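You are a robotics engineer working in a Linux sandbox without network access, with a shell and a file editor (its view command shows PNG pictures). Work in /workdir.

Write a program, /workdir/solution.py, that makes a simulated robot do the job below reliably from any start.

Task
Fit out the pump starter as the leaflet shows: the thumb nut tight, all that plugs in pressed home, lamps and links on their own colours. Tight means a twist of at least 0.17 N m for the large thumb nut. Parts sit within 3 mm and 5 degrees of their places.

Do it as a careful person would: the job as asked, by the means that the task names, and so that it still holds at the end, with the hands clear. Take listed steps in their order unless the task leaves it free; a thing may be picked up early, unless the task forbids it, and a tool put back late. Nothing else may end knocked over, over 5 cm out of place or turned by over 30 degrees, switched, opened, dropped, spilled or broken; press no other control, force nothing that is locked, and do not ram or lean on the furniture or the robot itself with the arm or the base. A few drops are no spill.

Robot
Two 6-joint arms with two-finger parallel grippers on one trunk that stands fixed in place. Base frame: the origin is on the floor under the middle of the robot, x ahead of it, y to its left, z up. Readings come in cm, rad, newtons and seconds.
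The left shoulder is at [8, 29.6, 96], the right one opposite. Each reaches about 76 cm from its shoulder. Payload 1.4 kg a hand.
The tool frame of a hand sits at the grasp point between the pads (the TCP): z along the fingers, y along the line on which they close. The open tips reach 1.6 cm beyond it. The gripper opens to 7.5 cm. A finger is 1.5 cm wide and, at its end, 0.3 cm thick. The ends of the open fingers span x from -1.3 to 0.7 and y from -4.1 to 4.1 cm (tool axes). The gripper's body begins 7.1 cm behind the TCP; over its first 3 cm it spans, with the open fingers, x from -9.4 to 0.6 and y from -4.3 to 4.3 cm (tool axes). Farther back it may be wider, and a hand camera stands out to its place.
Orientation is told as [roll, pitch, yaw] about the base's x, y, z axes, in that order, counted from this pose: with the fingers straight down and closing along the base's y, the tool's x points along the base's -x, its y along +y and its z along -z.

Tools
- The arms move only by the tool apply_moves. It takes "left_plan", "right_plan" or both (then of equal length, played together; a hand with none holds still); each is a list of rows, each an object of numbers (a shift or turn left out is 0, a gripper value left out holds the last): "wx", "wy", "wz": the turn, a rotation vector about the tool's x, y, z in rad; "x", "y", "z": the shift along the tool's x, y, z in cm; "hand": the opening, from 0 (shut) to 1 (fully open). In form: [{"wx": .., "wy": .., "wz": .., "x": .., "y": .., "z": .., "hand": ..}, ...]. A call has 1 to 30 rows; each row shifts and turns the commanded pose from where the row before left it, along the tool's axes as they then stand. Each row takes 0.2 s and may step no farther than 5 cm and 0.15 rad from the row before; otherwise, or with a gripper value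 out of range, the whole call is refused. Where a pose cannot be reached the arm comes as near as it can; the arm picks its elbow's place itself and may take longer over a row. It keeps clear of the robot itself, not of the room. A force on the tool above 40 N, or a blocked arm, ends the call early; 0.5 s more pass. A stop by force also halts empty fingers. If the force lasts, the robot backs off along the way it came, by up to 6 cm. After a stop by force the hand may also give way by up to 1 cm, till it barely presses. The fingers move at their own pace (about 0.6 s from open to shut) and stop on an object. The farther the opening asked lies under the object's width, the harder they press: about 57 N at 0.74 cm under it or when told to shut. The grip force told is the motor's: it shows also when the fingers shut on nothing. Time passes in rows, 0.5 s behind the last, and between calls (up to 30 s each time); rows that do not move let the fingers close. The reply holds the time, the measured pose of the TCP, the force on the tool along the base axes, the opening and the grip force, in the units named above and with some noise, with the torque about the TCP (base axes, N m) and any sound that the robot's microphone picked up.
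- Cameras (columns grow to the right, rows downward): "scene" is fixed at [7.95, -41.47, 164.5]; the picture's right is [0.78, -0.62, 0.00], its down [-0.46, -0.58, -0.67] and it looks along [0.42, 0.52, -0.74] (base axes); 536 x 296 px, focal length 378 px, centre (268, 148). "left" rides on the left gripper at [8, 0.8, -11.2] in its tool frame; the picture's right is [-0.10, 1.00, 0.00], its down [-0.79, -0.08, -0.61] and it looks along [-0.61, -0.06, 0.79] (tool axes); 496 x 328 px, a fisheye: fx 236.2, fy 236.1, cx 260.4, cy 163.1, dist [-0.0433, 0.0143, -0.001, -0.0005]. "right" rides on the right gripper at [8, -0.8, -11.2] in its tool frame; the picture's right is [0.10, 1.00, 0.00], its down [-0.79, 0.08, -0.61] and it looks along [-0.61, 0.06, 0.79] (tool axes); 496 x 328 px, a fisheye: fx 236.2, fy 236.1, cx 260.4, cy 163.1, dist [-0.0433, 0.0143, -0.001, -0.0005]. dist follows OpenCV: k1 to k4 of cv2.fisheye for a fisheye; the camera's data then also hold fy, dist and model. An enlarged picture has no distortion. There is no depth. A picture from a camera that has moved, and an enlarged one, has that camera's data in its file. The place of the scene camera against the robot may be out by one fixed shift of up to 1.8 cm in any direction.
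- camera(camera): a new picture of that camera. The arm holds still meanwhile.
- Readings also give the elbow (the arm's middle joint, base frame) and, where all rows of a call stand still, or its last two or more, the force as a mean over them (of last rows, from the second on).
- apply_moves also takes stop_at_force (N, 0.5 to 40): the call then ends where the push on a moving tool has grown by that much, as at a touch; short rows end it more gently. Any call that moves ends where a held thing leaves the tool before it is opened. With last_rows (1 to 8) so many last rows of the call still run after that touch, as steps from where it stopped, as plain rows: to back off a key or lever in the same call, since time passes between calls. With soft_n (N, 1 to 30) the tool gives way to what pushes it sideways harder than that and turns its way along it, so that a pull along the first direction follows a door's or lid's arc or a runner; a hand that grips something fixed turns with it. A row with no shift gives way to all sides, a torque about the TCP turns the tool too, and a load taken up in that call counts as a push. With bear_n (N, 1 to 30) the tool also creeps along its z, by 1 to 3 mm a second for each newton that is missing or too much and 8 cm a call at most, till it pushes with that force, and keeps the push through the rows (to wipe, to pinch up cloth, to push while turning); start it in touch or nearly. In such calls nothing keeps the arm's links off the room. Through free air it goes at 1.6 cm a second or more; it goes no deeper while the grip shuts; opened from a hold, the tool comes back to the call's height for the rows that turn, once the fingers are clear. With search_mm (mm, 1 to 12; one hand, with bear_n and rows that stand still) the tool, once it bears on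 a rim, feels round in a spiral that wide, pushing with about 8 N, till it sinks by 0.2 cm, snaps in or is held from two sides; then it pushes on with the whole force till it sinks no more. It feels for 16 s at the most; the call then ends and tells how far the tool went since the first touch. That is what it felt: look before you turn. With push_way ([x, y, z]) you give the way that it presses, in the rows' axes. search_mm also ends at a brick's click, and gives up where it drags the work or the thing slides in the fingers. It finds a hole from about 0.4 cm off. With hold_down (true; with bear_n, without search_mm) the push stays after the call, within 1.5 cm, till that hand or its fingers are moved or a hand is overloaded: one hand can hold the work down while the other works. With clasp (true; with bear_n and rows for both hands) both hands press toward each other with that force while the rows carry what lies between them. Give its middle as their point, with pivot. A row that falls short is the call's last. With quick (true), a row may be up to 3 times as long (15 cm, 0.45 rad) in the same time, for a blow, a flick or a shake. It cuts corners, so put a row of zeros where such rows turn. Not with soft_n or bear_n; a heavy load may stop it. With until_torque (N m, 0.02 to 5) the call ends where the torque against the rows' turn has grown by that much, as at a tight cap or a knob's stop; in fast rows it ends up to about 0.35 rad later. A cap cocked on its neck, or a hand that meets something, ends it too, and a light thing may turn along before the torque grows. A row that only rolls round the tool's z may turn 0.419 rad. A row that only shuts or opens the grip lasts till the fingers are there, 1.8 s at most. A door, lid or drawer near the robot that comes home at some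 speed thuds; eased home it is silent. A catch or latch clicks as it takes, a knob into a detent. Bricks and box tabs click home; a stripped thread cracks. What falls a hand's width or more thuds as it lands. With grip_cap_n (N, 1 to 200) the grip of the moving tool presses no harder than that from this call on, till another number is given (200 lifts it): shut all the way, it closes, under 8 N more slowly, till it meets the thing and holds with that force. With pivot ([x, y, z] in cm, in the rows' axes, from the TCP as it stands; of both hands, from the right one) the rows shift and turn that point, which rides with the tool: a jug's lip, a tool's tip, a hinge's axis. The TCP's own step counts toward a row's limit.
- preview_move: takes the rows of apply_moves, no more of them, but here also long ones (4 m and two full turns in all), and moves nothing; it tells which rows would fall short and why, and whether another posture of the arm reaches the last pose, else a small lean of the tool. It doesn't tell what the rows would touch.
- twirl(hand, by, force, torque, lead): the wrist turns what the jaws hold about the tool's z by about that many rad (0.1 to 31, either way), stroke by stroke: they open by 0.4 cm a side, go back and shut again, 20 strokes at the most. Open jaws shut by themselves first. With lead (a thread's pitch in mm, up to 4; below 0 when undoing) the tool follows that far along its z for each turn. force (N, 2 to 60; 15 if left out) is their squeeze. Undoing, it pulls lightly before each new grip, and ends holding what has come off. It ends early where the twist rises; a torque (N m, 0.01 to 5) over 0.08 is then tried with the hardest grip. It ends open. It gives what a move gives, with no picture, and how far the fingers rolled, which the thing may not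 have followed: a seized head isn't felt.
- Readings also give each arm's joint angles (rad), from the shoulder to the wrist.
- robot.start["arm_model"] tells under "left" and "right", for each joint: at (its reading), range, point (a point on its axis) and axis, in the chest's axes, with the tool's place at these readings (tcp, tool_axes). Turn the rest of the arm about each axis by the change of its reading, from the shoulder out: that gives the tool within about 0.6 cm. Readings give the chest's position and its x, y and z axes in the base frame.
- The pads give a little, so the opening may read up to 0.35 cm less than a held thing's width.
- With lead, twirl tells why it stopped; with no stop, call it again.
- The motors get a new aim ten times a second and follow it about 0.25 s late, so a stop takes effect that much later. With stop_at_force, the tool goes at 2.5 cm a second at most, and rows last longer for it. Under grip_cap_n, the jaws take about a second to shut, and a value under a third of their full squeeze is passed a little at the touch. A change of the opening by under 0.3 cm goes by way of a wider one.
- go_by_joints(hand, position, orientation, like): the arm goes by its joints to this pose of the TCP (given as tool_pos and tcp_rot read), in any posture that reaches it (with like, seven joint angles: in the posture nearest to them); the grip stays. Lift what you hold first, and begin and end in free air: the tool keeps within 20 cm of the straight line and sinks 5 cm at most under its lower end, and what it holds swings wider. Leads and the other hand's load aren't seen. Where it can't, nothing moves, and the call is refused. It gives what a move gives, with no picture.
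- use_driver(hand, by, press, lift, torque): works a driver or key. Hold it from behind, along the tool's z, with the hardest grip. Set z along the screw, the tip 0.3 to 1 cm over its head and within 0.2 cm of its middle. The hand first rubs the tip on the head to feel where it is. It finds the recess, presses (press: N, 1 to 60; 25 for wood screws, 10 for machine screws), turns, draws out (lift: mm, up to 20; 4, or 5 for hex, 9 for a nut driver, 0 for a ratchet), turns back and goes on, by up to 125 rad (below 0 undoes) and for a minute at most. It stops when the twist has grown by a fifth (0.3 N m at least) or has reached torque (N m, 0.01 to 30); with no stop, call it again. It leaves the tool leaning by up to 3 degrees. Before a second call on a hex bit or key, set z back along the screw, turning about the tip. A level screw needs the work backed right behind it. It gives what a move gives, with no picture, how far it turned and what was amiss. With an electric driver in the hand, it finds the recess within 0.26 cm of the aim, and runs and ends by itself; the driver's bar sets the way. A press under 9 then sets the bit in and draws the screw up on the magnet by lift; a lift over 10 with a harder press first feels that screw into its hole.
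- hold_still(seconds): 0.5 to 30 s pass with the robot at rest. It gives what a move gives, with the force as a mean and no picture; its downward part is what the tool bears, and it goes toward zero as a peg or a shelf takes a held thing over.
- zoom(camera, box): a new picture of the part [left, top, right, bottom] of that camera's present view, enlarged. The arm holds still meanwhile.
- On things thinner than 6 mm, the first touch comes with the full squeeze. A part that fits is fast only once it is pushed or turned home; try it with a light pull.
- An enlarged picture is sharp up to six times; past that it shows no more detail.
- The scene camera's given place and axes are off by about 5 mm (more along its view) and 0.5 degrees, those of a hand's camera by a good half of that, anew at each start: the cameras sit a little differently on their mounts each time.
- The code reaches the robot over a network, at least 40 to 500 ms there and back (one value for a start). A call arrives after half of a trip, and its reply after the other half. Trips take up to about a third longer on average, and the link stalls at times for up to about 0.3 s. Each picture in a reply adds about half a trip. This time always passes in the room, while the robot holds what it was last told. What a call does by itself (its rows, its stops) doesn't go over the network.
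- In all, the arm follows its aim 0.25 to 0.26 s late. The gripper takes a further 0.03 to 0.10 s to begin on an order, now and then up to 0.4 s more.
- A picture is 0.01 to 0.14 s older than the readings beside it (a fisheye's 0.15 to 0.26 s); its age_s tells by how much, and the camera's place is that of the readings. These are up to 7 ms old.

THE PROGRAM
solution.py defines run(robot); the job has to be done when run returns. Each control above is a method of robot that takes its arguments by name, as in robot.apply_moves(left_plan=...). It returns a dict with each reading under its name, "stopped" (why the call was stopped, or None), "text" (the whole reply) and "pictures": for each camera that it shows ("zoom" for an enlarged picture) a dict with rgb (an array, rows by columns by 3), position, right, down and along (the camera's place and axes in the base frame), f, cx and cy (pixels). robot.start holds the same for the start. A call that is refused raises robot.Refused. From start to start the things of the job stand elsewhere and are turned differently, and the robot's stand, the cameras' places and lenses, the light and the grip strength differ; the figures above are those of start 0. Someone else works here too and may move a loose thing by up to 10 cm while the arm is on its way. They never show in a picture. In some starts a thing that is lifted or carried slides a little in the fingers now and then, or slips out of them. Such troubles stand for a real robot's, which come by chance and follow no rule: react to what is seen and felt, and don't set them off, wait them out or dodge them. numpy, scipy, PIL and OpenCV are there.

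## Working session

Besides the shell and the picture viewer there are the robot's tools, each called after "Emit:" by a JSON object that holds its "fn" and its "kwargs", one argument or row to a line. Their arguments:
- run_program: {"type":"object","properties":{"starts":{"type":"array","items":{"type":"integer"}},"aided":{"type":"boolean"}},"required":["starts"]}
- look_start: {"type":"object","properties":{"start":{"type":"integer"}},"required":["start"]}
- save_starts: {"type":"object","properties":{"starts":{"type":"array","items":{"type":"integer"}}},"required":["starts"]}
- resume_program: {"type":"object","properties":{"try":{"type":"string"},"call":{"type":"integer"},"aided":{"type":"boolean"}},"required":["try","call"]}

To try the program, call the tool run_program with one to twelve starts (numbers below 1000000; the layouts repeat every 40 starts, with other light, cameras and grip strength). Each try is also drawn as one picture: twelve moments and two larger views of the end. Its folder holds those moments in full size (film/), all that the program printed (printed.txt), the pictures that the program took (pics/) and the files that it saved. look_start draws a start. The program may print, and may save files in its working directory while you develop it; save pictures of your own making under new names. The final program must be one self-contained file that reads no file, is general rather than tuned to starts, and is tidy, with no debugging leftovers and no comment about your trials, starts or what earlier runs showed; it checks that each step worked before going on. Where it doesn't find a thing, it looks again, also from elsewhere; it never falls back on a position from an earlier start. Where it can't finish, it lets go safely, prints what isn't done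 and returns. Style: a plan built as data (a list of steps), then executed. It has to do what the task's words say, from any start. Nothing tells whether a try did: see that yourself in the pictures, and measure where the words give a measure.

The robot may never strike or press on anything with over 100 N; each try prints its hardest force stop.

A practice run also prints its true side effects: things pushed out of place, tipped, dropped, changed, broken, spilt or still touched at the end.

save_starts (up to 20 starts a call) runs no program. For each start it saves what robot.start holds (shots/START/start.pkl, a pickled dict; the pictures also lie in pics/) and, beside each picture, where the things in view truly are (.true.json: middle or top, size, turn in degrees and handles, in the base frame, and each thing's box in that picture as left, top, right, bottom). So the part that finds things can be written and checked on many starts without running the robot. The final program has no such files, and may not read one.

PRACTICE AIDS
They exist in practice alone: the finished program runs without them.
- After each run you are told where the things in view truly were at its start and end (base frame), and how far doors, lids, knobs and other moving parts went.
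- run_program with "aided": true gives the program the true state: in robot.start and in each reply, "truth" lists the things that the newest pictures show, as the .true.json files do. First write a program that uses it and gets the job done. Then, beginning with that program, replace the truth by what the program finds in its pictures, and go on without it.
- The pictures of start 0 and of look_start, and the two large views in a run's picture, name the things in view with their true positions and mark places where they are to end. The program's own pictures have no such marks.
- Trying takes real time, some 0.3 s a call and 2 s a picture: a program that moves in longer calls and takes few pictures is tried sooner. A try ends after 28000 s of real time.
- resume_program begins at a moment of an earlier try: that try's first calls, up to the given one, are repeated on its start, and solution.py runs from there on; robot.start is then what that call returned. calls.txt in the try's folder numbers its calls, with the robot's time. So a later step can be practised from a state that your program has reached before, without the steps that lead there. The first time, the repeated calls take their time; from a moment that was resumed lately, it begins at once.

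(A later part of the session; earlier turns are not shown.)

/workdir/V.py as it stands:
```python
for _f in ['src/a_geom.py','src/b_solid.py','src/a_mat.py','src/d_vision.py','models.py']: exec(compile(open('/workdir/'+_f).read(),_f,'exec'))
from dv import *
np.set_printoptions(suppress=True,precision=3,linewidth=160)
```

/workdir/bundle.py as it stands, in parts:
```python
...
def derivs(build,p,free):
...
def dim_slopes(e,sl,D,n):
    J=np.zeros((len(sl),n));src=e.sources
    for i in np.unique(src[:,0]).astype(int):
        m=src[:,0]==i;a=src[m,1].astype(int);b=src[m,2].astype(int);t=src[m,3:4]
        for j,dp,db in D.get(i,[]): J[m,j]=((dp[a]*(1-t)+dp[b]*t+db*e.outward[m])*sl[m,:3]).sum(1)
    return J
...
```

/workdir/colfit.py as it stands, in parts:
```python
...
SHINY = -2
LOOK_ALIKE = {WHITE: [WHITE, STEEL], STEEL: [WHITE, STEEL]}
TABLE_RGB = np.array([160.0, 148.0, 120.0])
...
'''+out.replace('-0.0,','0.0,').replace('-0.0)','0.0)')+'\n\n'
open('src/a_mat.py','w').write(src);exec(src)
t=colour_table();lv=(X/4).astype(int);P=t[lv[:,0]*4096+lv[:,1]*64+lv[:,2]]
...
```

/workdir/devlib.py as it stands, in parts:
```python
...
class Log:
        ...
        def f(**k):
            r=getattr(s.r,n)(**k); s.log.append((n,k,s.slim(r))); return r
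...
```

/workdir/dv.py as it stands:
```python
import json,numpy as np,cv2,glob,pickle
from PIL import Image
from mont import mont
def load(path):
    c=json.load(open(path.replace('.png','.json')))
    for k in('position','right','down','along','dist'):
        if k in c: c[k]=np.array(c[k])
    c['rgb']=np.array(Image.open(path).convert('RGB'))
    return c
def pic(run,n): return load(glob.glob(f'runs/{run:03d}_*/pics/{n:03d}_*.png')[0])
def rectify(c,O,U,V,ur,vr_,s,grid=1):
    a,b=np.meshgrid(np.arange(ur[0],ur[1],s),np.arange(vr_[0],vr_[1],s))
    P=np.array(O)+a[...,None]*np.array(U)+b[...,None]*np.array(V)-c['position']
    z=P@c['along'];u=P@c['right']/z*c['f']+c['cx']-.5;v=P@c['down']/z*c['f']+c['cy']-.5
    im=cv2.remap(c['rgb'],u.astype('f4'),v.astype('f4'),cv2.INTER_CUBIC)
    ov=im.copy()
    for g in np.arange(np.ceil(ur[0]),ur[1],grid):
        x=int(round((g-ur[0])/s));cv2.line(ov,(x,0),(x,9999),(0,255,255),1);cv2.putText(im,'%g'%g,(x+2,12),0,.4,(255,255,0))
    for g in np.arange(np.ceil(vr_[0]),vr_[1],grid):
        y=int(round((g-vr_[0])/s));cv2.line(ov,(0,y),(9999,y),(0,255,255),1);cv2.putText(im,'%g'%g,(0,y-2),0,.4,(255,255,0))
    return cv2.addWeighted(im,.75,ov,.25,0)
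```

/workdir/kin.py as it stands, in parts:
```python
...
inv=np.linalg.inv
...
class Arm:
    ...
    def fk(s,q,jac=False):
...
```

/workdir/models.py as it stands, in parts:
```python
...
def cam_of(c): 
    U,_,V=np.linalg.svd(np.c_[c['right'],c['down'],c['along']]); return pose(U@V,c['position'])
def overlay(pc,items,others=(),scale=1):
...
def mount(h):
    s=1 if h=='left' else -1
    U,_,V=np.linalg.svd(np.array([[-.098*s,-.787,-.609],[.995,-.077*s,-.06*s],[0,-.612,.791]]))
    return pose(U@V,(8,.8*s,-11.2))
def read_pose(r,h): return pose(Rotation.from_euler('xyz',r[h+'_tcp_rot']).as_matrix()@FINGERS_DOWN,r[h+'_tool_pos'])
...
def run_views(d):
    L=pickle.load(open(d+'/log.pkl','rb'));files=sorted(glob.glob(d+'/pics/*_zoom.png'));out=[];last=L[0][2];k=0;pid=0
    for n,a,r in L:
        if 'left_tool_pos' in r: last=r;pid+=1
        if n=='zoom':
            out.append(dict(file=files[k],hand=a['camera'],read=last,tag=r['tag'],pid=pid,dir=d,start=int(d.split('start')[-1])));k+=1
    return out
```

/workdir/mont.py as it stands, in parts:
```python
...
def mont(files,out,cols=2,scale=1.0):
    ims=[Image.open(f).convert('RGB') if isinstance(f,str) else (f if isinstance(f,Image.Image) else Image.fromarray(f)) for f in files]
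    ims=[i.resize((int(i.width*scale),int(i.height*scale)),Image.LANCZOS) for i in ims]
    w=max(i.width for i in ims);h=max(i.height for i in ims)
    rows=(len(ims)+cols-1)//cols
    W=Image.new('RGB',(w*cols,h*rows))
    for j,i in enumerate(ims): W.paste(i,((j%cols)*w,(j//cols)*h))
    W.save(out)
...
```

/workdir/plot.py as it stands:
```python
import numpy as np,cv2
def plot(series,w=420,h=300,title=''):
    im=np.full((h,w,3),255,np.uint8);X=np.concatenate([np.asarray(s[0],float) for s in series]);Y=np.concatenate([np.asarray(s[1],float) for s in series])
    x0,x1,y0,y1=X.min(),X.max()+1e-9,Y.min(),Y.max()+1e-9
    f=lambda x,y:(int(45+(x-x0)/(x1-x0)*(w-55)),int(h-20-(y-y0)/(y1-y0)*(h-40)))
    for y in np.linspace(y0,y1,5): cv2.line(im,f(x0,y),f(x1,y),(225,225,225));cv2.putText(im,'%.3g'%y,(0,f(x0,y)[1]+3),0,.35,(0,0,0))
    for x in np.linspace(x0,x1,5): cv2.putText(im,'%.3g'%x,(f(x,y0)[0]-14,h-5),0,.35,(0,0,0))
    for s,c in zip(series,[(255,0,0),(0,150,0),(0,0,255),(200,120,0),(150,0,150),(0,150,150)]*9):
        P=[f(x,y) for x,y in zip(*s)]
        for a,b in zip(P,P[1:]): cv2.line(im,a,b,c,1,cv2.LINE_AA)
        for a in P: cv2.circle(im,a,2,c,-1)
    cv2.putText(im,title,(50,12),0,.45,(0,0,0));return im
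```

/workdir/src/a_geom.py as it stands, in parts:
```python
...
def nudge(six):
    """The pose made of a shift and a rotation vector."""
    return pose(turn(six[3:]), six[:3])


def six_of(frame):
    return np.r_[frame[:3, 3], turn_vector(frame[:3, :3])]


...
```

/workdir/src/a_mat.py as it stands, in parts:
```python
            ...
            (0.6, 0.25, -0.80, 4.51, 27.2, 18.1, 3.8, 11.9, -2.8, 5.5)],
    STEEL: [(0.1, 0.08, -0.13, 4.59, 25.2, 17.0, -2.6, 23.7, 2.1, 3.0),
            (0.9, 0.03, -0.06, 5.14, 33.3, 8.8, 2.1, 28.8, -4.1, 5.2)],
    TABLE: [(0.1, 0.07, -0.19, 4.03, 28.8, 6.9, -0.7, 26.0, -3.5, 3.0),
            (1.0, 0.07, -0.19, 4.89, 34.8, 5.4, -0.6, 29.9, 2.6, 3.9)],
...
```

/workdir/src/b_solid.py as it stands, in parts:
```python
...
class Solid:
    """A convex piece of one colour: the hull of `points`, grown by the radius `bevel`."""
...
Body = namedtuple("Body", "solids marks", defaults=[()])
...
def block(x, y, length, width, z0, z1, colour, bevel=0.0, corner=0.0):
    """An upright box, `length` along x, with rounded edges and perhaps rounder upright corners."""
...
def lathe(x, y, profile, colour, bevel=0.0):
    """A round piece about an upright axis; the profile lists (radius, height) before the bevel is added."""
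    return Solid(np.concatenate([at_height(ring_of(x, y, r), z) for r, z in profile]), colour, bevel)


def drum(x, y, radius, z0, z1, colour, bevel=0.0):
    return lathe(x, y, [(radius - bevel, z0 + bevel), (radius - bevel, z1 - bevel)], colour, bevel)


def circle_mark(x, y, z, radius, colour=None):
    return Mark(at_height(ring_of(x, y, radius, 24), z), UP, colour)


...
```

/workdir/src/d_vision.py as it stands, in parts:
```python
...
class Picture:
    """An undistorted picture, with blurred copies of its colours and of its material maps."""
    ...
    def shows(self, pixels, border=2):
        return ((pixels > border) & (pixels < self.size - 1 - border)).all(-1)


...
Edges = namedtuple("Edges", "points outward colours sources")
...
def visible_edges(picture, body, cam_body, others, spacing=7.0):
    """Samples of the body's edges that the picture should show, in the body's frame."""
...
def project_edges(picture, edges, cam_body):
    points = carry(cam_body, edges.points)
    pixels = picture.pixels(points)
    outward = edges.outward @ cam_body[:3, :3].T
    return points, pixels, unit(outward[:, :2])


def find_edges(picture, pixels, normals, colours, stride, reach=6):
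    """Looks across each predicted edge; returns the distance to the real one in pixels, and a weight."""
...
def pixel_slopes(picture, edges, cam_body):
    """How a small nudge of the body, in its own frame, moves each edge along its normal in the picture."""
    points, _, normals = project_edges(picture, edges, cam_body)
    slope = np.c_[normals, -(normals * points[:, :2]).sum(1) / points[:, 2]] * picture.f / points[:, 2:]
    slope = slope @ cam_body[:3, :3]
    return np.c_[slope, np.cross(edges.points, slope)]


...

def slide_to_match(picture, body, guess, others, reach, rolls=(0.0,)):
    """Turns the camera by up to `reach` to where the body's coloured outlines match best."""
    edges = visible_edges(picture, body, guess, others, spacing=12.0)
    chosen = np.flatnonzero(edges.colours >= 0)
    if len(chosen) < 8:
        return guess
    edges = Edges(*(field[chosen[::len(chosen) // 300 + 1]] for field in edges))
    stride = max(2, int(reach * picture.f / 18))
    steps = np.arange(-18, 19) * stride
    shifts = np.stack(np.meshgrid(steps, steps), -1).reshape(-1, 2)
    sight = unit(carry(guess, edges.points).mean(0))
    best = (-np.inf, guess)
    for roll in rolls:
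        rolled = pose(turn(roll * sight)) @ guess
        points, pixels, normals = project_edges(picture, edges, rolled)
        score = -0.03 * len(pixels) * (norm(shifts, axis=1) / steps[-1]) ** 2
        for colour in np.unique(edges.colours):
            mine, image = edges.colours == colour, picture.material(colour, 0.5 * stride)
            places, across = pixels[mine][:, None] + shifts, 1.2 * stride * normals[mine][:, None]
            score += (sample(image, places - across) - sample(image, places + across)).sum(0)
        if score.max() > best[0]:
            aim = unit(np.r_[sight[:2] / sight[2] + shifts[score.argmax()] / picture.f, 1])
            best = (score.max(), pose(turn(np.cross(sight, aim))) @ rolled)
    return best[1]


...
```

```bash
cd /workdir
python3 - <<'E'
from V import *
L=[]
for i in range(40):
    for c in['scene','left','right']:
        t=[t for t in json.load(open(f'shots/{i}/pics/000_{c}.true.json'))['things'] if 'leaflet' in t['name'] and 'pump' in t['name']]
        if t: L.append(t[0]);break
print(len(L),L[0] if L else None)
names=set(t['name'] for i in range(40) for c in['scene','left','right'] for t in json.load(open(f'shots/{i}/pics/000_{c}.true.json'))['things']);print(names)
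if L: a=np.array([t['centre']+[t['yaw']] for t in L]);print(a.min(0),a.max(0))
st=pickle.load(open('shots/0/start.pkl','rb'))
for h in('left','right'): print(h,st['arm_model'][h])
print({k:v for k,v in st['pictures']['left'].items() if k!='rgb'})
E
cat > fingfit.py <<'E'
from bundle import *
p=dict(z0=1.6,f0=.35,b0=-.8,zb0=1.6,o0=.3,z1=-.4,f1=.45,b1=-2.,o1=.62,ob1=.4,z2=-4.5,f2=.6,b2=-6.,o2=2.4,i2=.3,ib2=.3,i0=0.,i1=0.,ib1=0.,zb1=-.4)
def m_f(p,w):
    b=.05;S=[]
    for s in(1,-1):
        P=lambda x,y,z:[x,s*(w/2+y),z]
        tip=[P(p['f0']-b,p['i0']+b,p['z0']-b),P(p['f0']-b,p['o0']-b,p['z0']-b),P(p['b0']+b,p['i0']+b,p['zb0']-b),P(p['b0']+b,p['o0']-b,p['zb0']-b)]
        mid=[P(p['f1']-b,p['i1']+b,p['z1']),P(p['f1']-b,p['o1']-b,p['z1']),P(p['b1']+b,p['ib1']+b,p['zb1']),P(p['b1']+b,p['ob1']-b,p['zb1'])]
        top=[P(p['f2']-b,p['i2']+b,p['z2']),P(p['f2']-b,p['o2']-b,p['z2']),P(p['b2']+b,p['ib2']+b,p['z2']),P(p['b2']+b,p['ib2']+1,p['z2'])]
        S+=[Solid(tip+mid,BLACK,b),Solid(mid+top,BLACK,b)]
    return Body(S)
views={}
for d in sorted(glob.glob('runs/00[67]*')):
  st=pickle.load(open(d+'/log.pkl','rb'))[0][2]
  for v in run_views(d):
    if v['tag'][0] in('fingers',): v['M']=inv(read_pose(st,v['hand']))@cam_of(st['pictures'][v['hand']]);views.setdefault((v['start'],v['hand']),[]).append(v)
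free=[k for k in p if k not in('z2','ob1','zb0')];n=len(free)
C={k:mount(k[1]) for k in views};PC={v['file']:Picture(load(v['file'])) for vs in views.values() for v in vs}
for it,stride in enumerate([8,6,4,4,3,3,2,2,2,1,1,1,1,1]):
    H=np.eye(n)*100.;g=np.zeros(n);back=[];tot=[]
    D=derivs(lambda p:m_f(p,3),p,free)
    for k,vs in views.items():
        Js=[];rs=[];ws=[]
        for v in vs:
            pc=PC[v['file']];b=m_f(p,v['read'][k[1]+'_width']);T=inv(C[k]);e=visible_edges(pc,b,T,[],4)
            e=Edges(*(f[e.points[:,2]>-3.] for f in e))
            pts,px,nr=project_edges(pc,e,T);d,w=find_edges(pc,px,nr,e.colours,stride);sl=pixel_slopes(pc,e,T)
            sc=sl[:,:3]@T[:3,:3].T
            Js.append(np.c_[dim_slopes(e,sl,D,n),-sc,-np.cross(pts,sc)]);rs.append(d);ws.append(w/(1+(d/(1.5*stride))**2)**2)
        J=np.concatenate(Js);r=np.concatenate(rs);w=np.concatenate(ws);tot.append(np.median(np.abs(r)))
        A=J.T@(J*w[:,None]);b_=J.T@(w*r);pw=np.array([1/.15**2]*3+[1/.004**2]*3)*5;A[n:,n:]+=np.diag(pw);b_[n:]+=pw*six_of(inv(C[k])@mount(k[1]));Ci=inv(A[n:,n:])
        H+=A[:n,:n]-A[:n,n:]@Ci@A[n:,:n];g+=b_[:n]-A[:n,n:]@Ci@b_[n:];back.append((k,Ci,A[n:,:n],b_[n:]))
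    x=np.linalg.solve(H,g)
    for j,k in enumerate(free): p[k]+=float(np.clip(x[j],-.3,.3))
    p['zb0']=p['z0'];p['ob1']=p['ib1']+.35
    for k,Ci,A,b_ in back: C[k]=C[k]@nudge(Ci@(b_-A@x))
print(np.round(tot,2),' '.join('%s=%.3f'%(k,p[k]) for k in free))
for k in list(views):
    print(k,'fit',six_of(inv(mount(k[1]))@C[k]).round(3),'given',six_of(inv(mount(k[1]))@views[k][0]['M']).round(3))
mont([overlay(PC[v['file']],[(m_f(p,v['read'][k[1]+'_width']),inv(C[k]))]) for k in [(1,'right'),(2,'left')] for v in views[k][1:5]],'v/a.png',4,.8)
E
OMP_NUM_THREADS=1 python3 fingfit.py
```

```text
0 None
{'brown mailer left front ear', 'large thumb nut', 'plug-in relay', 'start capacitor', 'red pilot lamp', 'yellow link plug', 'fuse carrier', 'capacitor strap', 'blue link plug', 'run capacitor', 'fuse block', 'green pilot lamp', 'brown mailer left outer wall', 'red link plug', 'lamp block', 'brown mailer front wall', 'yellow pilot lamp'}
left {'at': [0.2138, 0.13683, 0.0, 1.61373, 1.38946, 1.56504, 0.2131], 'range': [[-2.58309, 3.01942], [-1.53589, 2.05949], [0.0, 0.0], [0.03491, 3.05433], [-1.53589, 1.53589], [0.03491, 3.10669], [-2.05949, 2.05949]], 'point': [[6.0, 30.0, -4.09], [7.95, 29.57, 0.0], [7.95, 29.57, 0.0], [11.47, 28.81, 26.15], [36.08, 23.47, 27.68], [39.95, 22.63, 20.28], [36.09, 23.45, 16.75]], 'axis': [[0.0, 0.0, -1.0], [0.2121, 0.9772, 0.0], [0.0, 0.0, 0.0], [0.2121, 0.9772, 0.0], [0.2121, 0.9772, 0.0], [0.9772, -0.2121, 0.0016], [-0.0003, 0.0059, 1.0]], 'slides': [False, False, False, False, False, False, False], 'tcp': [31.7, 23.37, 3.64], 'tool_axes': [[-1.0, 0.0006, -0.0003], [0.0006, 1.0, -0.0059], [0.0003, -0.0059, -1.0]]}
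right {'at': [-0.38973, 0.10315, 0.0, 1.66958, 1.37357, 1.5797, -0.38746], 'range': [[-2.58309, 3.01942], [-1.53589, 2.05949], [0.0, 0.0], [0.03491, 3.05433], [-1.53589, 1.53589], [0.03491, 3.10669], [-2.05949, 2.05949]], 'point': [[6.0, -30.0, -4.09], [7.85, -30.76, 0.0], [7.85, -30.76, 0.0], [10.37, -31.79, 26.26], [33.68, -41.37, 27.23], [37.3, -42.86, 19.81], [33.62, -41.38, 16.3]], 'axis': [[0.0, 0.0, 1.0], [0.3799, 0.925, 0.0], [0.0, 0.0, 0.0], [0.3799, 0.925, 0.0], [0.3799, 0.925, 0.0], [-0.925, 0.3799, 0.0046], [-0.0076, -0.0064, -1.0]], 'slides': [False, False, False, False, False, False, False], 'tcp': [29.12, -41.45, 3.23], 'tool_axes': [[-1.0, 0.0023, 0.0076], [0.0023, 1.0, -0.0064], [-0.0076, -0.0064, -1.0]]}
{'position': array([ 23.65,  24.2 , 110.66]), 'right': array([ 0.096,  0.995, -0.007]), 'down': array([ 0.787, -0.072,  0.613]), 'along': array([ 0.609, -0.064, -0.79 ]), 'f': 236.2, 'cx': 260.4, 'cy': 163.1, 'fy': 236.1, 'dist': array([-0.043,  0.014, -0.001, -0.001]), 'model': 'fisheye', 'age_s': 0.197}
[0.43 0.38 0.67 0.69 0.29 0.46 0.5  0.46 0.9  0.35 0.38 0.25 0.3  0.37 0.26 0.24] z0=1.617 f0=0.506 b0=-0.601 o0=0.307 z1=-1.439 f1=0.671 b1=-1.690 o1=0.752 f2=0.835 b2=-6.025 o2=1.911 i2=0.300 ib2=0.274 i0=0.005 i1=0.066 ib1=-0.009 zb1=0.333
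(1, 'left') fit [-0.208 -0.244  0.078  0.001 -0.004  0.003] given [ 0.066 -0.129  0.149  0.     0.001  0.001]
(1, 'right') fit [ 0.214  0.192 -0.357 -0.005 -0.005 -0.005] given [-0.012 -0.084  0.061 -0.001  0.     0.001]
(10, 'left') fit [ 0.079 -0.21  -0.238 -0.007  0.001  0.001] given [-0.059 -0.131  0.115  0.    -0.002 -0.002]
(10, 'right') fit [-0.299 -0.329  0.438 -0.005 -0.006  0.001] given [ 0.062 -0.042 -0.054  0.001 -0.002 -0.001]
(14, 'left') fit [ 0.1   -0.045  0.244  0.003  0.008  0.002] given [-0.081 -0.081  0.151 -0.001 -0.     0.002]
(14, 'right') fit [ 0.182 -0.062 -0.018  0.003 -0.001  0.002] given [ 0.017 -0.082 -0.062 -0.002 -0.001  0.003]
(18, 'left') fit [-0.162  0.276 -0.207  0.003  0.004 -0.   ] given [ 0.051 -0.114  0.106 -0.001 -0.001  0.001]
(18, 'right') fit [ 0.078  0.163 -0.176  0.002  0.001 -0.002] given [-0.05   0.029  0.046 -0.001 -0.     0.001]
(2, 'left') fit [ 0.036 -0.156  0.463 -0.007 -0.001 -0.008] given [ 0.025 -0.07   0.192 -0.001  0.    -0.001]
(2, 'right') fit [-0.039 -0.011  0.307  0.006 -0.006 -0.   ] given [-0.068 -0.033 -0.041 -0.001 -0.001 -0.001]
(23, 'left') fit [-0.129 -0.05  -0.609  0.003  0.002 -0.004] given [-0.088 -0.159  0.091 -0.001 -0.    -0.002]
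(23, 'right') fit [ 0.169 -0.076  0.319  0.    -0.003  0.003] given [ 0.089 -0.041 -0.016 -0.001 -0.003  0.   ]
(3, 'left') fit [-0.319  0.032  0.071  0.004  0.002  0.001] given [-0.094 -0.075  0.185 -0.001 -0.     0.002]
(3, 'right') fit [-0.025  0.214 -0.153  0.    -0.002  0.003] given [ 0.007 -0.1   -0.066 -0.     0.001  0.002]
(7, 'left') fit [ 0.074  0.397 -0.024 -0.002  0.008 -0.004] given [ 0.052 -0.091  0.076  0.001 -0.001  0.003]
(7, 'right') fit [-0.364  0.097 -0.284  0.001 -0.004  0.001] given [-0.002  0.044  0.045  0.001 -0.002  0.002]
```

View /workdir/v/a.png

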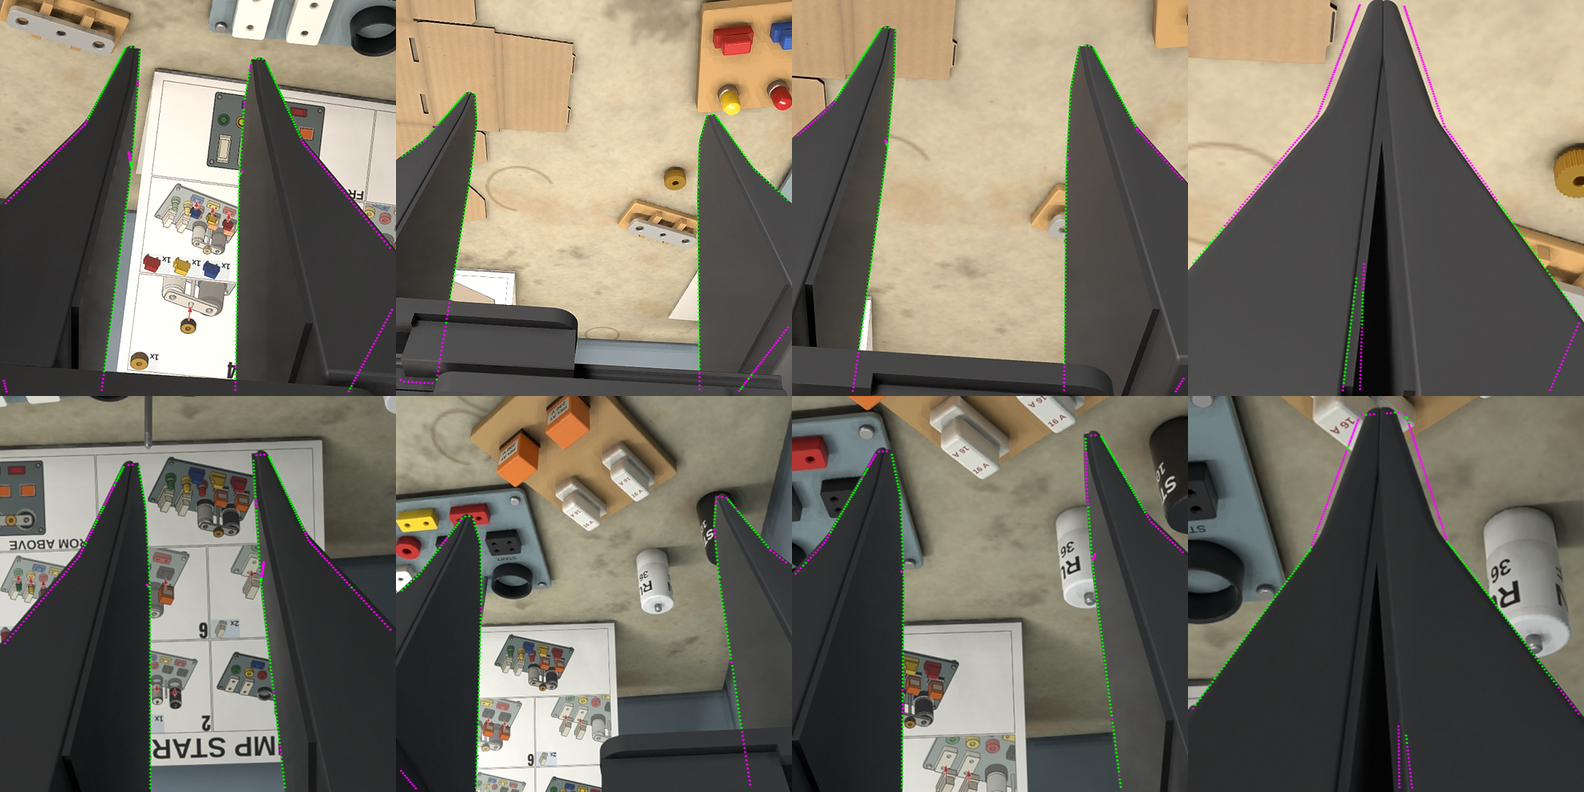

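```bash
cd /workdir; sed -i "s/if v\['tag'\]\[0\] in('fingers',):/if v['tag'][0] in('fingers',) and v['read'][v['hand']+'_width']>1:/" fingfit.py; OMP_NUM_THREADS=1 python3 fingfit.py | head -3; python3 - <<'E'
from V import *
W,C=pickle.load(open('bundle.pkl','rb'));ims=[]
for s in(1,2,3,10):
  for h in('left','right'):
    v=[v for v in run_views(f'runs/006_start{s}') if v['tag'][0]=='survey' and v['hand']==h][0];c=load(v['file']);T=C[v['file']]
    c.update(position=T[:3,3],right=T[:3,0],down=T[:3,1],along=T[:3,2])
    ims.append(rectify(c,[0,0,74],[0,1,0],[1,0,0],(-40,55),(25,95),.24,5)[::-1,::-1][::-1,::-1])
mont(ims,'v/a.png',4)
E
```

```text
[0.2  0.11 0.32 0.5  0.17 0.41 0.41 0.31 0.33 0.19 0.35 0.16 0.19 0.25 0.17 0.14] z0=1.562 f0=0.531 b0=-0.596 o0=0.300 z1=-1.212 f1=0.561 b1=-1.715 o1=0.771 f2=0.572 b2=-6.008 o2=2.136 i2=0.300 ib2=0.274 i0=0.002 i1=0.010 ib1=-0.009 zb1=0.274
(1, 'left') fit [-0.312 -0.181  0.041  0.004  0.003  0.002] given [ 0.066 -0.129  0.149  0.     0.001  0.001]
(1, 'right') fit [ 0.135  0.311 -0.41   0.     0.    -0.005] given [-0.012 -0.084  0.061 -0.001  0.     0.001]
```

View /workdir/v/a.png

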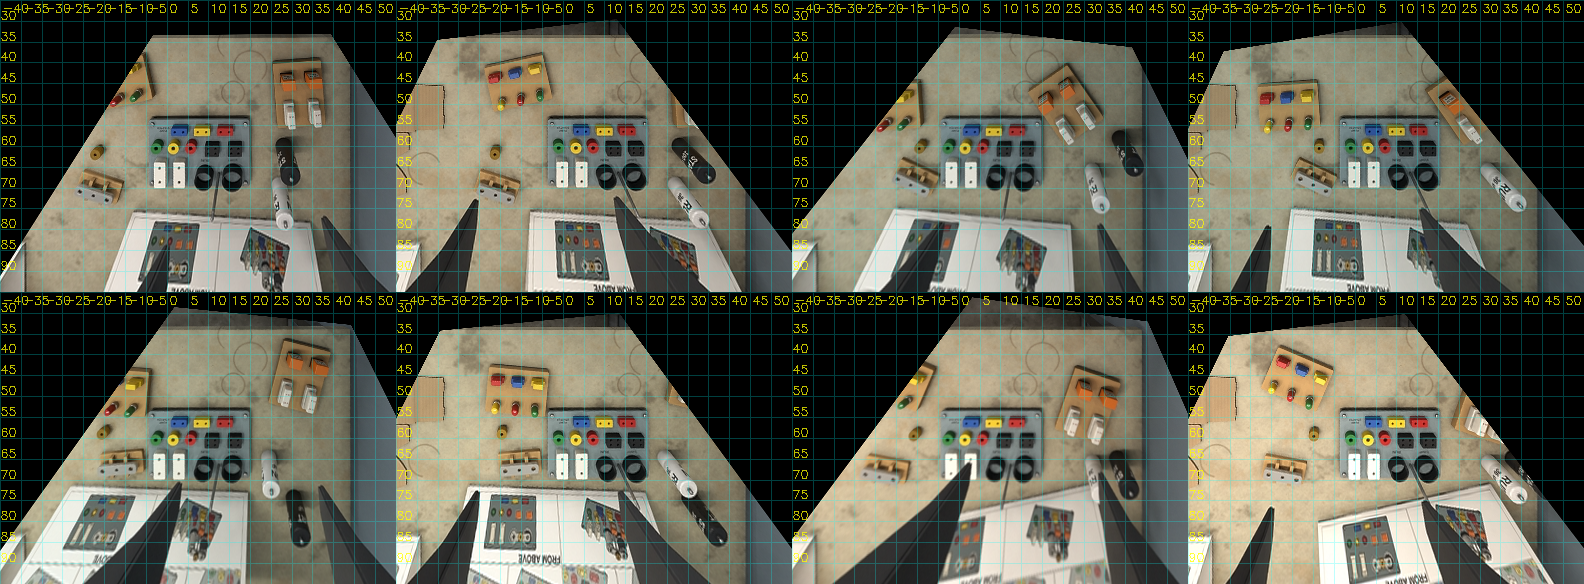

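```bash
cd /workdir; python3 - <<'E'
from V import *
W,C=pickle.load(open('bundle.pkl','rb'));ims=[]
vs=[v for v in run_views('runs/006_start1') if v['file'] in C and v['tag'][0] in('survey','tray') and v['hand']=='left']+[v for v in run_views('runs/006_start1') if v['file'] in C and v['tag'][0]=='survey' and v['hand']=='right']
for v in vs:
    c=load(v['file']);T=C[v['file']];print(T[:3,3])
    c.update(position=T[:3,3],right=T[:3,0],down=T[:3,1],along=T[:3,2]);c['rgb']=np.clip(c['rgb']*1.8,0,255).astype('u1')
    ims.append(rectify(c,[0,45,0],[1,0,0],[0,0,1],(70,130),(45,100),.15,5))
mont(ims,'v/a.png',4)
E
```

```text
[ 21.321  18.999 114.647]
[32.919 27.329 93.803]
[41.674 29.43  93.141]
[ 22.195  -7.165 115.958]
```

View /workdir/v/a.png

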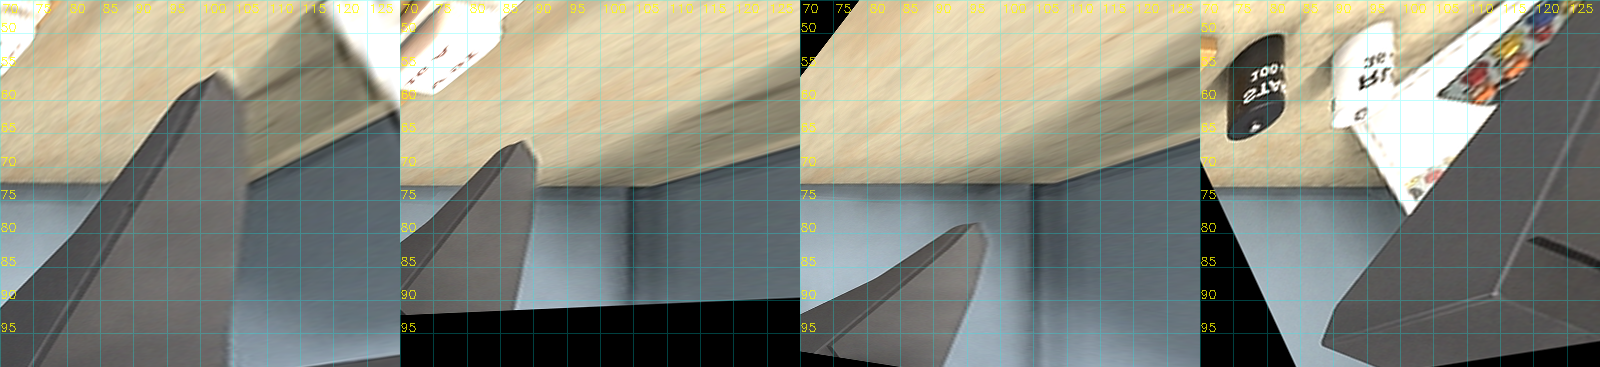

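```bash
cd /workdir; python3 - <<'E'
from V import *
from kin import Arm
from plot import plot
ser=[[] for j in range(6)]
for s in(1,2,10):
    H=pickle.load(open(f'runs/007_start{s}/hyst.pkl','rb'));A=Arm(pickle.load(open(f'runs/007_start{s}/log.pkl','rb'))[0][2],'left')
    E=[];Tq=[]
    for q,qr,qi,F,M,c in H:
        Jm=A.fk(qr,True)[1];Jm[:3]/=100;E.append(q-(qr+qi)/2);Tq.append(Jm.T@np.r_[F,M])
    E=np.array(E);Tq=np.array(Tq)
    print([(round(np.polyfit(E[:,j],Tq[:,j],1)[0],1),round(np.corrcoef(E[:,j],Tq[:,j])[0,1],2)) for j in range(6)])
E
```

```text
[(np.float64(-16.3), np.float64(-0.24)), (np.float64(14.1), np.float64(0.35)), (np.float64(-32.0), np.float64(-0.3)), (np.float64(-52.0), np.float64(-0.61)), (np.float64(0.3), np.float64(0.02)), (np.float64(-1.7), np.float64(-0.23))]
[(np.float64(-32.7), np.float64(-0.41)), (np.float64(14.4), np.float64(0.31)), (np.float64(-13.1), np.float64(-0.07)), (np.float64(-56.1), np.float64(-0.75)), (np.float64(3.8), np.float64(0.3)), (np.float64(-4.1), np.float64(-0.56))]
[(np.float64(-28.8), np.float64(-0.34)), (np.float64(1.2), np.float64(0.02)), (np.float64(-100.4), np.float64(-0.4)), (np.float64(-63.6), np.float64(-0.56)), (np.float64(2.4), np.float64(0.16)), (np.float64(-2.9), np.float64(-0.33))]
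```

```bash
cd /workdir; python3 - <<'E'
s=open('src/a_mat.py').read()
i=s.index('    STEEL: [(');j=s.index('    TABLE: [(')
s=s[:i]+s[j:]
s=s.replace("LOOK_ALIKE = {WHITE: [WHITE, STEEL], STEEL: [WHITE, STEEL]}","LOOK_ALIKE = {STEEL: [WHITE, PLATE], YELLOW: [YELLOW, BRASS], BRASS: [BRASS, YELLOW, WOOD]}")
open('src/a_mat.py','w').write(s)
s=open('src/d_vision.py').read()
i=s.index('def slide_to_match')
open('old_vision_tail.py','w').write(s[i:])
open('src/d_vision.py','w').write(s[:i].rstrip()+'\n\n\n')
E
grep -n "gain\|median" colfit.py
cat > src/a_geom.py <<'E'
"""Fits out the pump starter as its leaflet shows.

The hand cameras measure every part against solid models of the kit.  Lengths are in cm, angles in rad,
poses are 4 x 4 matrices, and `a_b` names the pose of b in the frame of a.
"""
import math
from collections import namedtuple

import cv2
import numpy as np
from numpy.linalg import inv, norm
from scipy.spatial import ConvexHull
from scipy.spatial.transform import Rotation


class Trouble(Exception):
    """A step did not come out as it should."""


# ---------------------------------------------------------------- poses

DEG = math.pi / 180
AHEAD, LEFT, UP = np.eye(3)
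FINGERS_DOWN = np.diag([-1.0, 1.0, -1.0])


def turn(vector):
    return Rotation.from_rotvec(vector).as_matrix()


def turn_vector(rotation):
    return Rotation.from_matrix(rotation).as_rotvec()


def pose(rotation=np.eye(3), place=(0, 0, 0)):
    result = np.eye(4)
    result[:3, :3] = rotation
    result[:3, 3] = place
    return result


def upright(x, y, z=0.0, yaw=0.0):
    return pose(turn([0, 0, yaw]), (x, y, z))


def raised(frame, height):
    return upright(0, 0, height) @ frame


def wrap(angle):
    return (angle + math.pi) % (2 * math.pi) - math.pi


def carry(frame, points):
    return np.asarray(points, float) @ frame[:3, :3].T + frame[:3, 3]


def unit(vectors):
    return vectors / (norm(vectors, axis=-1, keepdims=True) + 1e-12)


def dot(first, second):
    return (first * second).sum(-1)


def nudge(six):
    """The pose made of a shift and a rotation vector."""
    return pose(turn(six[3:]), six[:3])


def six_of(frame):
    return np.r_[frame[:3, 3], turn_vector(frame[:3, :3])]


def difference(first, second):
    """The shift and the rotation vector that lead from the first pose to the second, in the outer frame."""
    return np.r_[second[:3, 3] - first[:3, 3], turn_vector(second[:3, :3] @ first[:3, :3].T)]


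def offset_by(frames, sixes):
    """Undoes `difference`, for one pose or for a stack of them."""
    result = np.array(frames)
    result[..., :3, :3] = turn(sixes[..., 3:]) @ frames[..., :3, :3]
    result[..., :3, 3] += sixes[..., :3]
    return result


def between(first, second, step, angle):
    """Poses that lead evenly from the first (left out) to the second."""
    change = difference(first, second)
    count = math.ceil(max(norm(change[:3]) / step, norm(change[3:]) / angle, 1e-6))
    return [offset_by(first, change * k / count) for k in range(1, count + 1)]


def adjoint(frame):
    """Carries a small nudge given in a frame over to the frame around it."""
    rotation = frame[:3, :3]
    return np.block([[rotation, np.cross(np.eye(3), frame[:3, 3]) @ rotation], [np.zeros((3, 3)), rotation]])


def doubt_about(frame, shift, angle):
    """The covariance of a pose that may be shifted along, and turned about, the axes of the given frame."""
    lever = adjoint(frame) * np.r_[np.broadcast_to(shift, 3), np.broadcast_to(angle, 3)]
    return lever @ lever.T


def tool_rotation(yaw, pitch):
    """Fingers down, leaned outward by pitch, heading along yaw."""
    return turn([0, 0, yaw]) @ turn([0, -pitch, 0]) @ FINGERS_DOWN


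def square_axes(columns):
    left, _, right = np.linalg.svd(np.transpose(columns))
    return left @ right


E
cat > src/c_kit.py <<'E'
# ---------------------------------------------------------------- the kit and the gripper

PIN_LENGTH = 0.9
SOCKET_TOP = 2.46
TRAY_TOP = 1.4
PLATE_TOP = 1.19
CAP_HEIGHT = 6.52
STRAP_THICKNESS = 0.6
STUD = (4.6, 4.6)
STUD_TOP = 9.63

Pinch = namedtuple("Pinch", "centre axis width depths cost", defaults=[0.0])


class Thing:
    """A rigid thing; `local` is its pose on its holder, or in the room if it stands on the table."""

    def __init__(self, name, body, holder=None, local=None):
        self.name, self.body, self.holder, self.local = name, body, holder, local

    @property
    def pose(self):
        if self.holder is None:
            return self.local
        outer = self.holder.pose
        return None if outer is None else outer @ self.local


class Part(Thing):
    """A thing to fit: `seat` is its place on the board, and it begins to engage `travel` above that."""

    def __init__(self, name, body, seat, travel, pinches, is_round, holder=None, local=None):
        super().__init__(name, body, holder, local)
        self.seat, self.travel, self.pinches, self.is_round = seat, travel, pinches, is_round
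        count = 36 if is_round else 2
        self.spins = np.array([upright(0, 0, 0, 2 * math.pi * k / count) for k in range(count)])


def pins(places, radius):
    return [drum(x, y, radius, -PIN_LENGTH, 0.1, SHINY, 0.08) for x, y in places]


def make_capacitor(name, y, radius, colour):
    body = Body([drum(0, 0, radius, 0, CAP_HEIGHT, colour, 0.14), drum(0, 0, 0.34, 6.4, 7.3, SHINY, 0.1)])
    pinches = [Pinch((0, 0, z), LEFT, 2 * radius, (1.1,), cost) for z, cost in ((5.0, 0.0), (5.6, 0.4))]
    return Part(name, body, upright(STUD[0], y, PLATE_TOP), 1.8, pinches, True)


def make_strap(rest):
    holes = [circle_mark(0, y, STRAP_THICKNESS, radius) for y, radius in ((-3.2, 0.5), (0, 0.38), (3.2, 0.5))]
    body = Body([block(0, 0, 2.2, 8.8, 0, STRAP_THICKNESS, STEEL, 0.065, 0.64)], holes)
    pinches = [Pinch((0, 0, 0.3), turn([0, lean, 0]) @ AHEAD, 2.2 * math.cos(lean) + 0.6 * abs(math.sin(lean)),
                     np.array([0.45, 0.65]) + 0.6 * abs(math.sin(lean)), (lean / (25 * DEG)) ** 2)
               for lean in np.arange(-60, 61, 5) * DEG]
    seat = upright(*STUD, PLATE_TOP + CAP_HEIGHT)
    return Part("strap", body, seat, STUD_TOP - seat[2, 3], pinches, False, rest, upright(0, 0, 1.7))


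def make_nut():
    body = Body([drum(0, 0, 1.19, 0.37, 1.4, BRASS, 0.08), drum(0, 0, 0.85, 0, 0.42, BRASS, 0.02)],
                [circle_mark(0, 0, 1.4, 0.32)])
    seat = upright(*STUD, PLATE_TOP + CAP_HEIGHT + STRAP_THICKNESS)
    return Part("thumb nut", body, seat, STUD_TOP - seat[2, 3],
                [Pinch((0, 0, 0.9), LEFT, 2.38, (0.3, 0.45, 0.6))], True)


def make_fuse(name, y, tray, slot):
    body = Body([block(0, 0, 5.0, 2.2, 0, 1.215, WHITE, 0.21), block(0, 0, 3.81, 1.61, 1.1, 3.01, WHITE, 0.31),
                 *pins([(-1.6, 0), (1.6, 0)], 0.2)])
    pinches = [Pinch((0, 0, 2.2), LEFT, 1.61, (0.4, 0.6, 0.8)), Pinch((0, 0, 2.2), AHEAD, 3.81, (0.4, 0.6), 1.0)]
    return Part(name, body, upright(3.79, y, SOCKET_TOP), PIN_LENGTH, pinches, False,
                tray, upright(3.61, slot, TRAY_TOP))


def make_relay(name, y, tray, slot):
    label = Mark(np.array([[-1.08, -1.11, 1.18], [-1.08, 1.11, 1.18], [-1.08, 1.11, 2.81], [-1.08, -1.11, 2.81]]),
                 -AHEAD, STEEL)
    body = Body([block(0, 0, 2.2, 2.8, 0, 0.7, BLACK, 0.08), block(0, 0, 2.16, 2.73, 0.45, 3.52, ORANGE, 0.25),
                 *pins([(x, y) for x in (-0.55, 0.55) for y in (-0.8, 0.8)], 0.14)], [label])
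    pinches = [Pinch((0, 0, 2.3), axis, width, (0.9,)) for axis, width in ((LEFT, 2.73), (AHEAD, 2.16))]
    part = Part(name, body, upright(-1.6, y, SOCKET_TOP), PIN_LENGTH, pinches, False,
                tray, upright(-4.2, slot, TRAY_TOP))
    part.spins = part.spins[:1]
    return part


def make_lamp(name, colour, y, tray, slot):
    dome = lathe(0, 0, [(0.77, 0.8), (0.77, 2.0), (0.665, 2.43), (0.43, 2.575)], colour)
    body = Body([drum(0, 0, 0.9, 0, 0.8, SHINY, 0.05), dome, *pins([(0, 0)], 0.4)])
    return Part(name, body, upright(-2.19, y, SOCKET_TOP), PIN_LENGTH,
                [Pinch((0, 0, 1.65), LEFT, 1.54, (0.35, 0.5, 0.65))], True, tray, upright(3.0, slot, TRAY_TOP))


def make_link(name, colour, y, tray, slot):
    body = Body([block(0, 0, 1.18, 3.0, 0, 1.2, colour, 0.14), block(0, 0, 1.14, 2.17, 1.1, 2.41, colour, 0.18),
                 *pins([(0, -0.95), (0, 0.95)], 0.2)])
    pinches = [Pinch((0, 0, 1.6), AHEAD, 1.16, (0.6, 0.8)), Pinch((0, 0, 1.95), LEFT, 2.17, (0.3, 0.45), 0.5)]
    return Part(name, body, upright(-5.9, y, SOCKET_TOP), PIN_LENGTH, pinches, False,
                tray, upright(-3.0, slot, TRAY_TOP))


def make_kit():
    """The board, the trays and the parts, by name."""
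    fuse_block = Thing("fuse block", Body([block(0, 0, 15.0, 11.2, 0, TRAY_TOP, WOOD, 0.11, 0.27)]))
    lamp_block = Thing("lamp block", Body([block(0, 0, 10.4, 14.0, 0, TRAY_TOP, WOOD, 0.11, 0.27)]))
    rest = Thing("strap rest", Body([block(0, 0, 4.83, 9.97, 0, 0.68, WOOD, 0.02, 0.17),
                                     *(block(0, y, 4.58, 0.82, 0.58, 1.7, WOOD, 0.08) for y in (-1.7, 1.7))]))
    fuses = [make_fuse("first fuse carrier", -4.2, fuse_block, -2.8),
             make_fuse("second fuse carrier", -8.6, fuse_block, 2.8)]
    relays = [make_relay("first relay", 3.2, fuse_block, -2.8), make_relay("second relay", 8.4, fuse_block, 2.8)]
    lamps = [make_lamp("green lamp", GREEN, -9.39, lamp_block, 4.4),
             make_lamp("yellow lamp", YELLOW, -5.49, lamp_block, -4.4),
             make_lamp("red lamp", RED, -1.59, lamp_block, 0.0)]
    links = [make_link("blue link", BLUE, -4.19, lamp_block, 0.0),
             make_link("yellow link", YELLOW, 1.01, lamp_block, 4.6),
             make_link("red link", RED, 6.2, lamp_block, -4.6)]
    solids = [block(0, 0, 15.6, 23.58, 0.61, PLATE_TOP, PLATE, 0.14, 0.7),
              drum(STUD[0], 7.8, 2.27, 1.16, 3.0, BLACK, 0.12), drum(STUD[0], 1.4, 2.025, 1.16, 3.0, BLACK, 0.12),
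              drum(*STUD, 0.29, PLATE_TOP, STUD_TOP, SHINY, 0.1)]
    solids += [block(*p.seat[:2, 3], 5.73, 2.58, 1.16, SOCKET_TOP, WHITE, 0.125) for p in fuses]
    solids += [block(*p.seat[:2, 3], 2.55, 3.15, 1.16, SOCKET_TOP, BLACK, 0.125) for p in relays]
    solids += [drum(*p.seat[:2, 3], 1.23, 1.16, SOCKET_TOP, p.body.solids[1].colour, 0.125) for p in lamps]
    solids += [block(*p.seat[:2, 3], 1.67, 3.56, 1.16, SOCKET_TOP, p.body.solids[0].colour, 0.125) for p in links]
    things = [Thing("board", Body(solids)), fuse_block, lamp_block, rest,
              make_capacitor("start capacitor", 7.8, 2.0, BLACK), make_capacitor("run capacitor", 1.4, 1.75, WHITE),
              make_strap(rest), make_nut(), *fuses, *relays, *lamps, *links]
    return {thing.name: thing for thing in things}


FINGER_END = 1.56
FINGER_TIP = [(0.48, 0.05, 1.51), (0.48, 0.25, 1.51), (-0.55, 0.05, 1.51), (-0.55, 0.25, 1.51)]
FINGER_KINK = [(0.51, 0.06, -1.21), (0.51, 0.72, -1.21), (-1.66, 0.04, 0.27), (-1.66, 0.29, 0.27)]
FINGER_ROOT = [(0.52, 0.35, -4.5), (0.52, 2.09, -4.5), (-5.96, 0.32, -4.5), (-5.96, 1.27, -4.5)]
FINGER_BASE = [(0.52, 0.45, -7.1), (0.52, 2.9, -7.1), (-8.4, 0.45, -7.1), (-8.4, 2.9, -7.1)]
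PALM = Body([block(-4.4, 0, 10.0, 9.6, -10.1, -7.1, BLACK), drum(-4.4, 0, 3.6, -21.0, -10.1, BLACK)])


def fingers_at(width):
    """Both fingers in the tool frame; their outline is exact near the tips only."""
    pieces = [(FINGER_TIP + FINGER_KINK, True), (FINGER_KINK + FINGER_ROOT, True), (FINGER_ROOT + FINGER_BASE, False)]
    return Body([Solid((np.array(points) + [0, width / 2, 0]) * [1, side, 1], BLACK, 0.05, outlined)
                 for side in (1, -1) for points, outlined in pieces])


E
cat > src/e_arm.py <<'E'
# ---------------------------------------------------------------- the arms

def read_pose(reply, side):
    return pose(Rotation.from_euler("xyz", reply[side + "_tcp_rot"]).as_matrix() @ FINGERS_DOWN,
                reply[side + "_tool_pos"])


def camera_pose(data):
    return pose(square_axes([data["right"], data["down"], data["along"]]), data["position"])


class Arm:
    """The joints of one arm in closed form: a swivel, three parallel hinges, a wrist hinge and a roll."""

    def __init__(self, start, side):
        model = start["arm_model"][side]
        chest = pose(square_axes(start["chest axes"]), start["chest position"])
        joints = [k for k, (low, high) in enumerate(model["range"]) if high > low]
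        self.ranges = np.array(model["range"])[joints]
        points = carry(chest, model["point"])[joints]
        axes = unit(np.array(model["axis"])[joints] @ chest[:3, :3].T)
        tool = chest @ pose(square_axes(model["tool_axes"]), model["tcp"])
        wrist = points[5] + axes[5] * ((points[4] - points[5]) @ axes[5])
        self.wrist = carry(inv(tool), wrist)
        self.base = np.r_[points[0, :2], points[1, 2]]
        self.lengths = norm(np.diff([self.base, *points[1:4], wrist], axis=0), axis=1)
        angles, own_axes = self.chain(tool[None])[:2]
        self.reference, self.signs = angles[0], np.sign(dot(own_axes[0], axes))
        self.readings = np.array(model["at"])[joints]

    def chain(self, tools):
        """For a stack of tool poses: the joints' angles, axes and points, and the reach left over."""
        offset, upper, lower, link = self.lengths
        across, along = tools[:, :3, 0], tools[:, :3, 2]
        wrist = tools[:, :3, :3] @ self.wrist + tools[:, :3, 3]
        out = unit((wrist - self.base) * [1, 1, 0])
        normal = np.cross(UP, out)
        last = unit(along - dot(along, normal)[:, None] * normal)
        shoulder, hinge, hinge_axis = self.base + offset * out, wrist - link * last, np.cross(normal, last)
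        span = norm(hinge - shoulder, axis=1)
        rise = np.arctan2((hinge - shoulder)[:, 2], dot(hinge - shoulder, out))
        bends = [np.arccos(np.clip((a * a + span ** 2 - b * b) / (2 * a * span), -1, 1))
                 for a, b in ((upper, lower), (lower, upper))]
        elbow = shoulder + upper * (np.cos(rise + bends[0])[:, None] * out + np.sin(rise + bends[0])[:, None] * UP)
        angles = [np.arctan2(out[:, 1], out[:, 0]), -rise - bends[0], bends[0] + bends[1],
                  rise - bends[1] - np.arctan2(last[:, 2], dot(last, out)),
                  np.arctan2(-dot(along, normal), dot(along, last)),
                  np.arctan2(dot(np.cross(hinge_axis, across), along), dot(hinge_axis, across))]
        axes = [UP + 0 * out, normal, normal, normal, hinge_axis, along]
        points = [self.base + 0 * out, shoulder, elbow, hinge, wrist, wrist]
        return np.stack(angles, 1), np.stack(axes, 1), np.stack(points, 1), upper + lower - span

    def slack(self, tools):
        """How much reach (cm) and how much turn of the most strained joint (rad) each pose leaves."""
        angles, _, _, reach = self.chain(tools)
        readings = self.readings + self.signs * wrap(angles - self.reference)
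        return reach, np.minimum(readings - self.ranges[:, 0], self.ranges[:, 1] - readings).min(1)

    def jacobians(self, tools):
        angles, axes, points, _ = self.chain(tools)
        return np.concatenate([np.cross(axes, tools[:, None, :3, 3] - points), axes], 2).transpose(0, 2, 1), angles


class PoseErrors:
    """Learns from sightings where the tool truly is for each reading: a Gaussian process over the joints."""
    SMOOTH = np.diag([0.13] * 3 + [0.003] * 3) ** 2
    RECENT = np.diag([0.05] * 3 + [0.002] * 3) ** 2
    NOISE = np.diag([0.01] * 3 + [0.0005] * 3) ** 2

    def __init__(self, arm):
        self.arm, self.sightings = arm, []

    def features(self, tools):
        jacobians, angles = self.arm.jacobians(tools)
        rigid = np.zeros((len(tools), 6, 12))
        rigid[:, :3, :3] = 0.15 * tools[:, :3, :3]
        rigid[:, 3:, 3:6] = 0.003 * tools[:, :3, :3]
        rigid[:, :3, 6:9] = np.eye(3)
        rigid[:, :3, 9:] = np.cross(np.eye(3), tools[:, None, :3, 3] - self.arm.base).transpose(0, 2, 1)
        rigid[:, 3:, 9:] = np.eye(3)
        rigid[:, :, 9:] *= [0.003, 0.003, 0.03]
        shapes = [0.021 + 0 * angles, 0.0033 * np.sin(angles), 0.0033 * np.cos(angles)]
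        return np.concatenate([rigid] + [jacobians * shape[:, None] for shape in shapes], 2), angles

    def likeness(self, angles):
        return np.exp(-((angles[:, None] - self.angles) ** 2).sum(2))

    def learn(self, read, true, doubt):
        """Takes in one sighting; `doubt` is the covariance of the true pose in its own frame."""
        lever = adjoint(pose(true[:3, :3]))
        self.sightings.append((read, difference(read, true), lever @ doubt @ lever.T + self.NOISE))
        reads, errors, doubts = map(np.array, zip(*self.sightings))
        features, self.angles = self.features(reads)
        features, order = features.reshape(6 * len(reads), -1), np.arange(len(reads))
        recency = 0.6 ** np.abs(order[:, None] - order)
        kernel = features @ features.T + np.kron(self.likeness(self.angles), self.SMOOTH) + np.kron(recency, self.RECENT)
        for k, noise in enumerate(doubts):
            kernel[6 * k:6 * k + 6, 6 * k:6 * k + 6] += noise
        weights = np.linalg.solve(kernel, errors.ravel())
        self.linear = features.T @ weights
        self.local = weights.reshape(-1, 6) @ self.SMOOTH
        self.latest = recency[-1] @ weights.reshape(-1, 6) @ self.RECENT

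    def errors(self, reads):
        if not self.sightings:
            return np.zeros((len(reads), 6))
        features, angles = self.features(reads)
        return features @ self.linear + self.likeness(angles) @ self.local + self.latest

    def true(self, read):
        return offset_by(read, self.errors(read[None])[0])

    def reads(self, tools, rounds=3):
        """The readings at which the tool truly has each of these poses."""
        reads = tools
        for _ in range(rounds):
            reads = offset_by(tools, -self.errors(reads))
        return reads


E
```

```text
20:        G[s,v['hand']]=np.median(col[lab==TABLE],0);print(s,v['hand'],G[s,v['hand']].round(),np.median(col[ok&(lab==PLATE)],0).round() )
```

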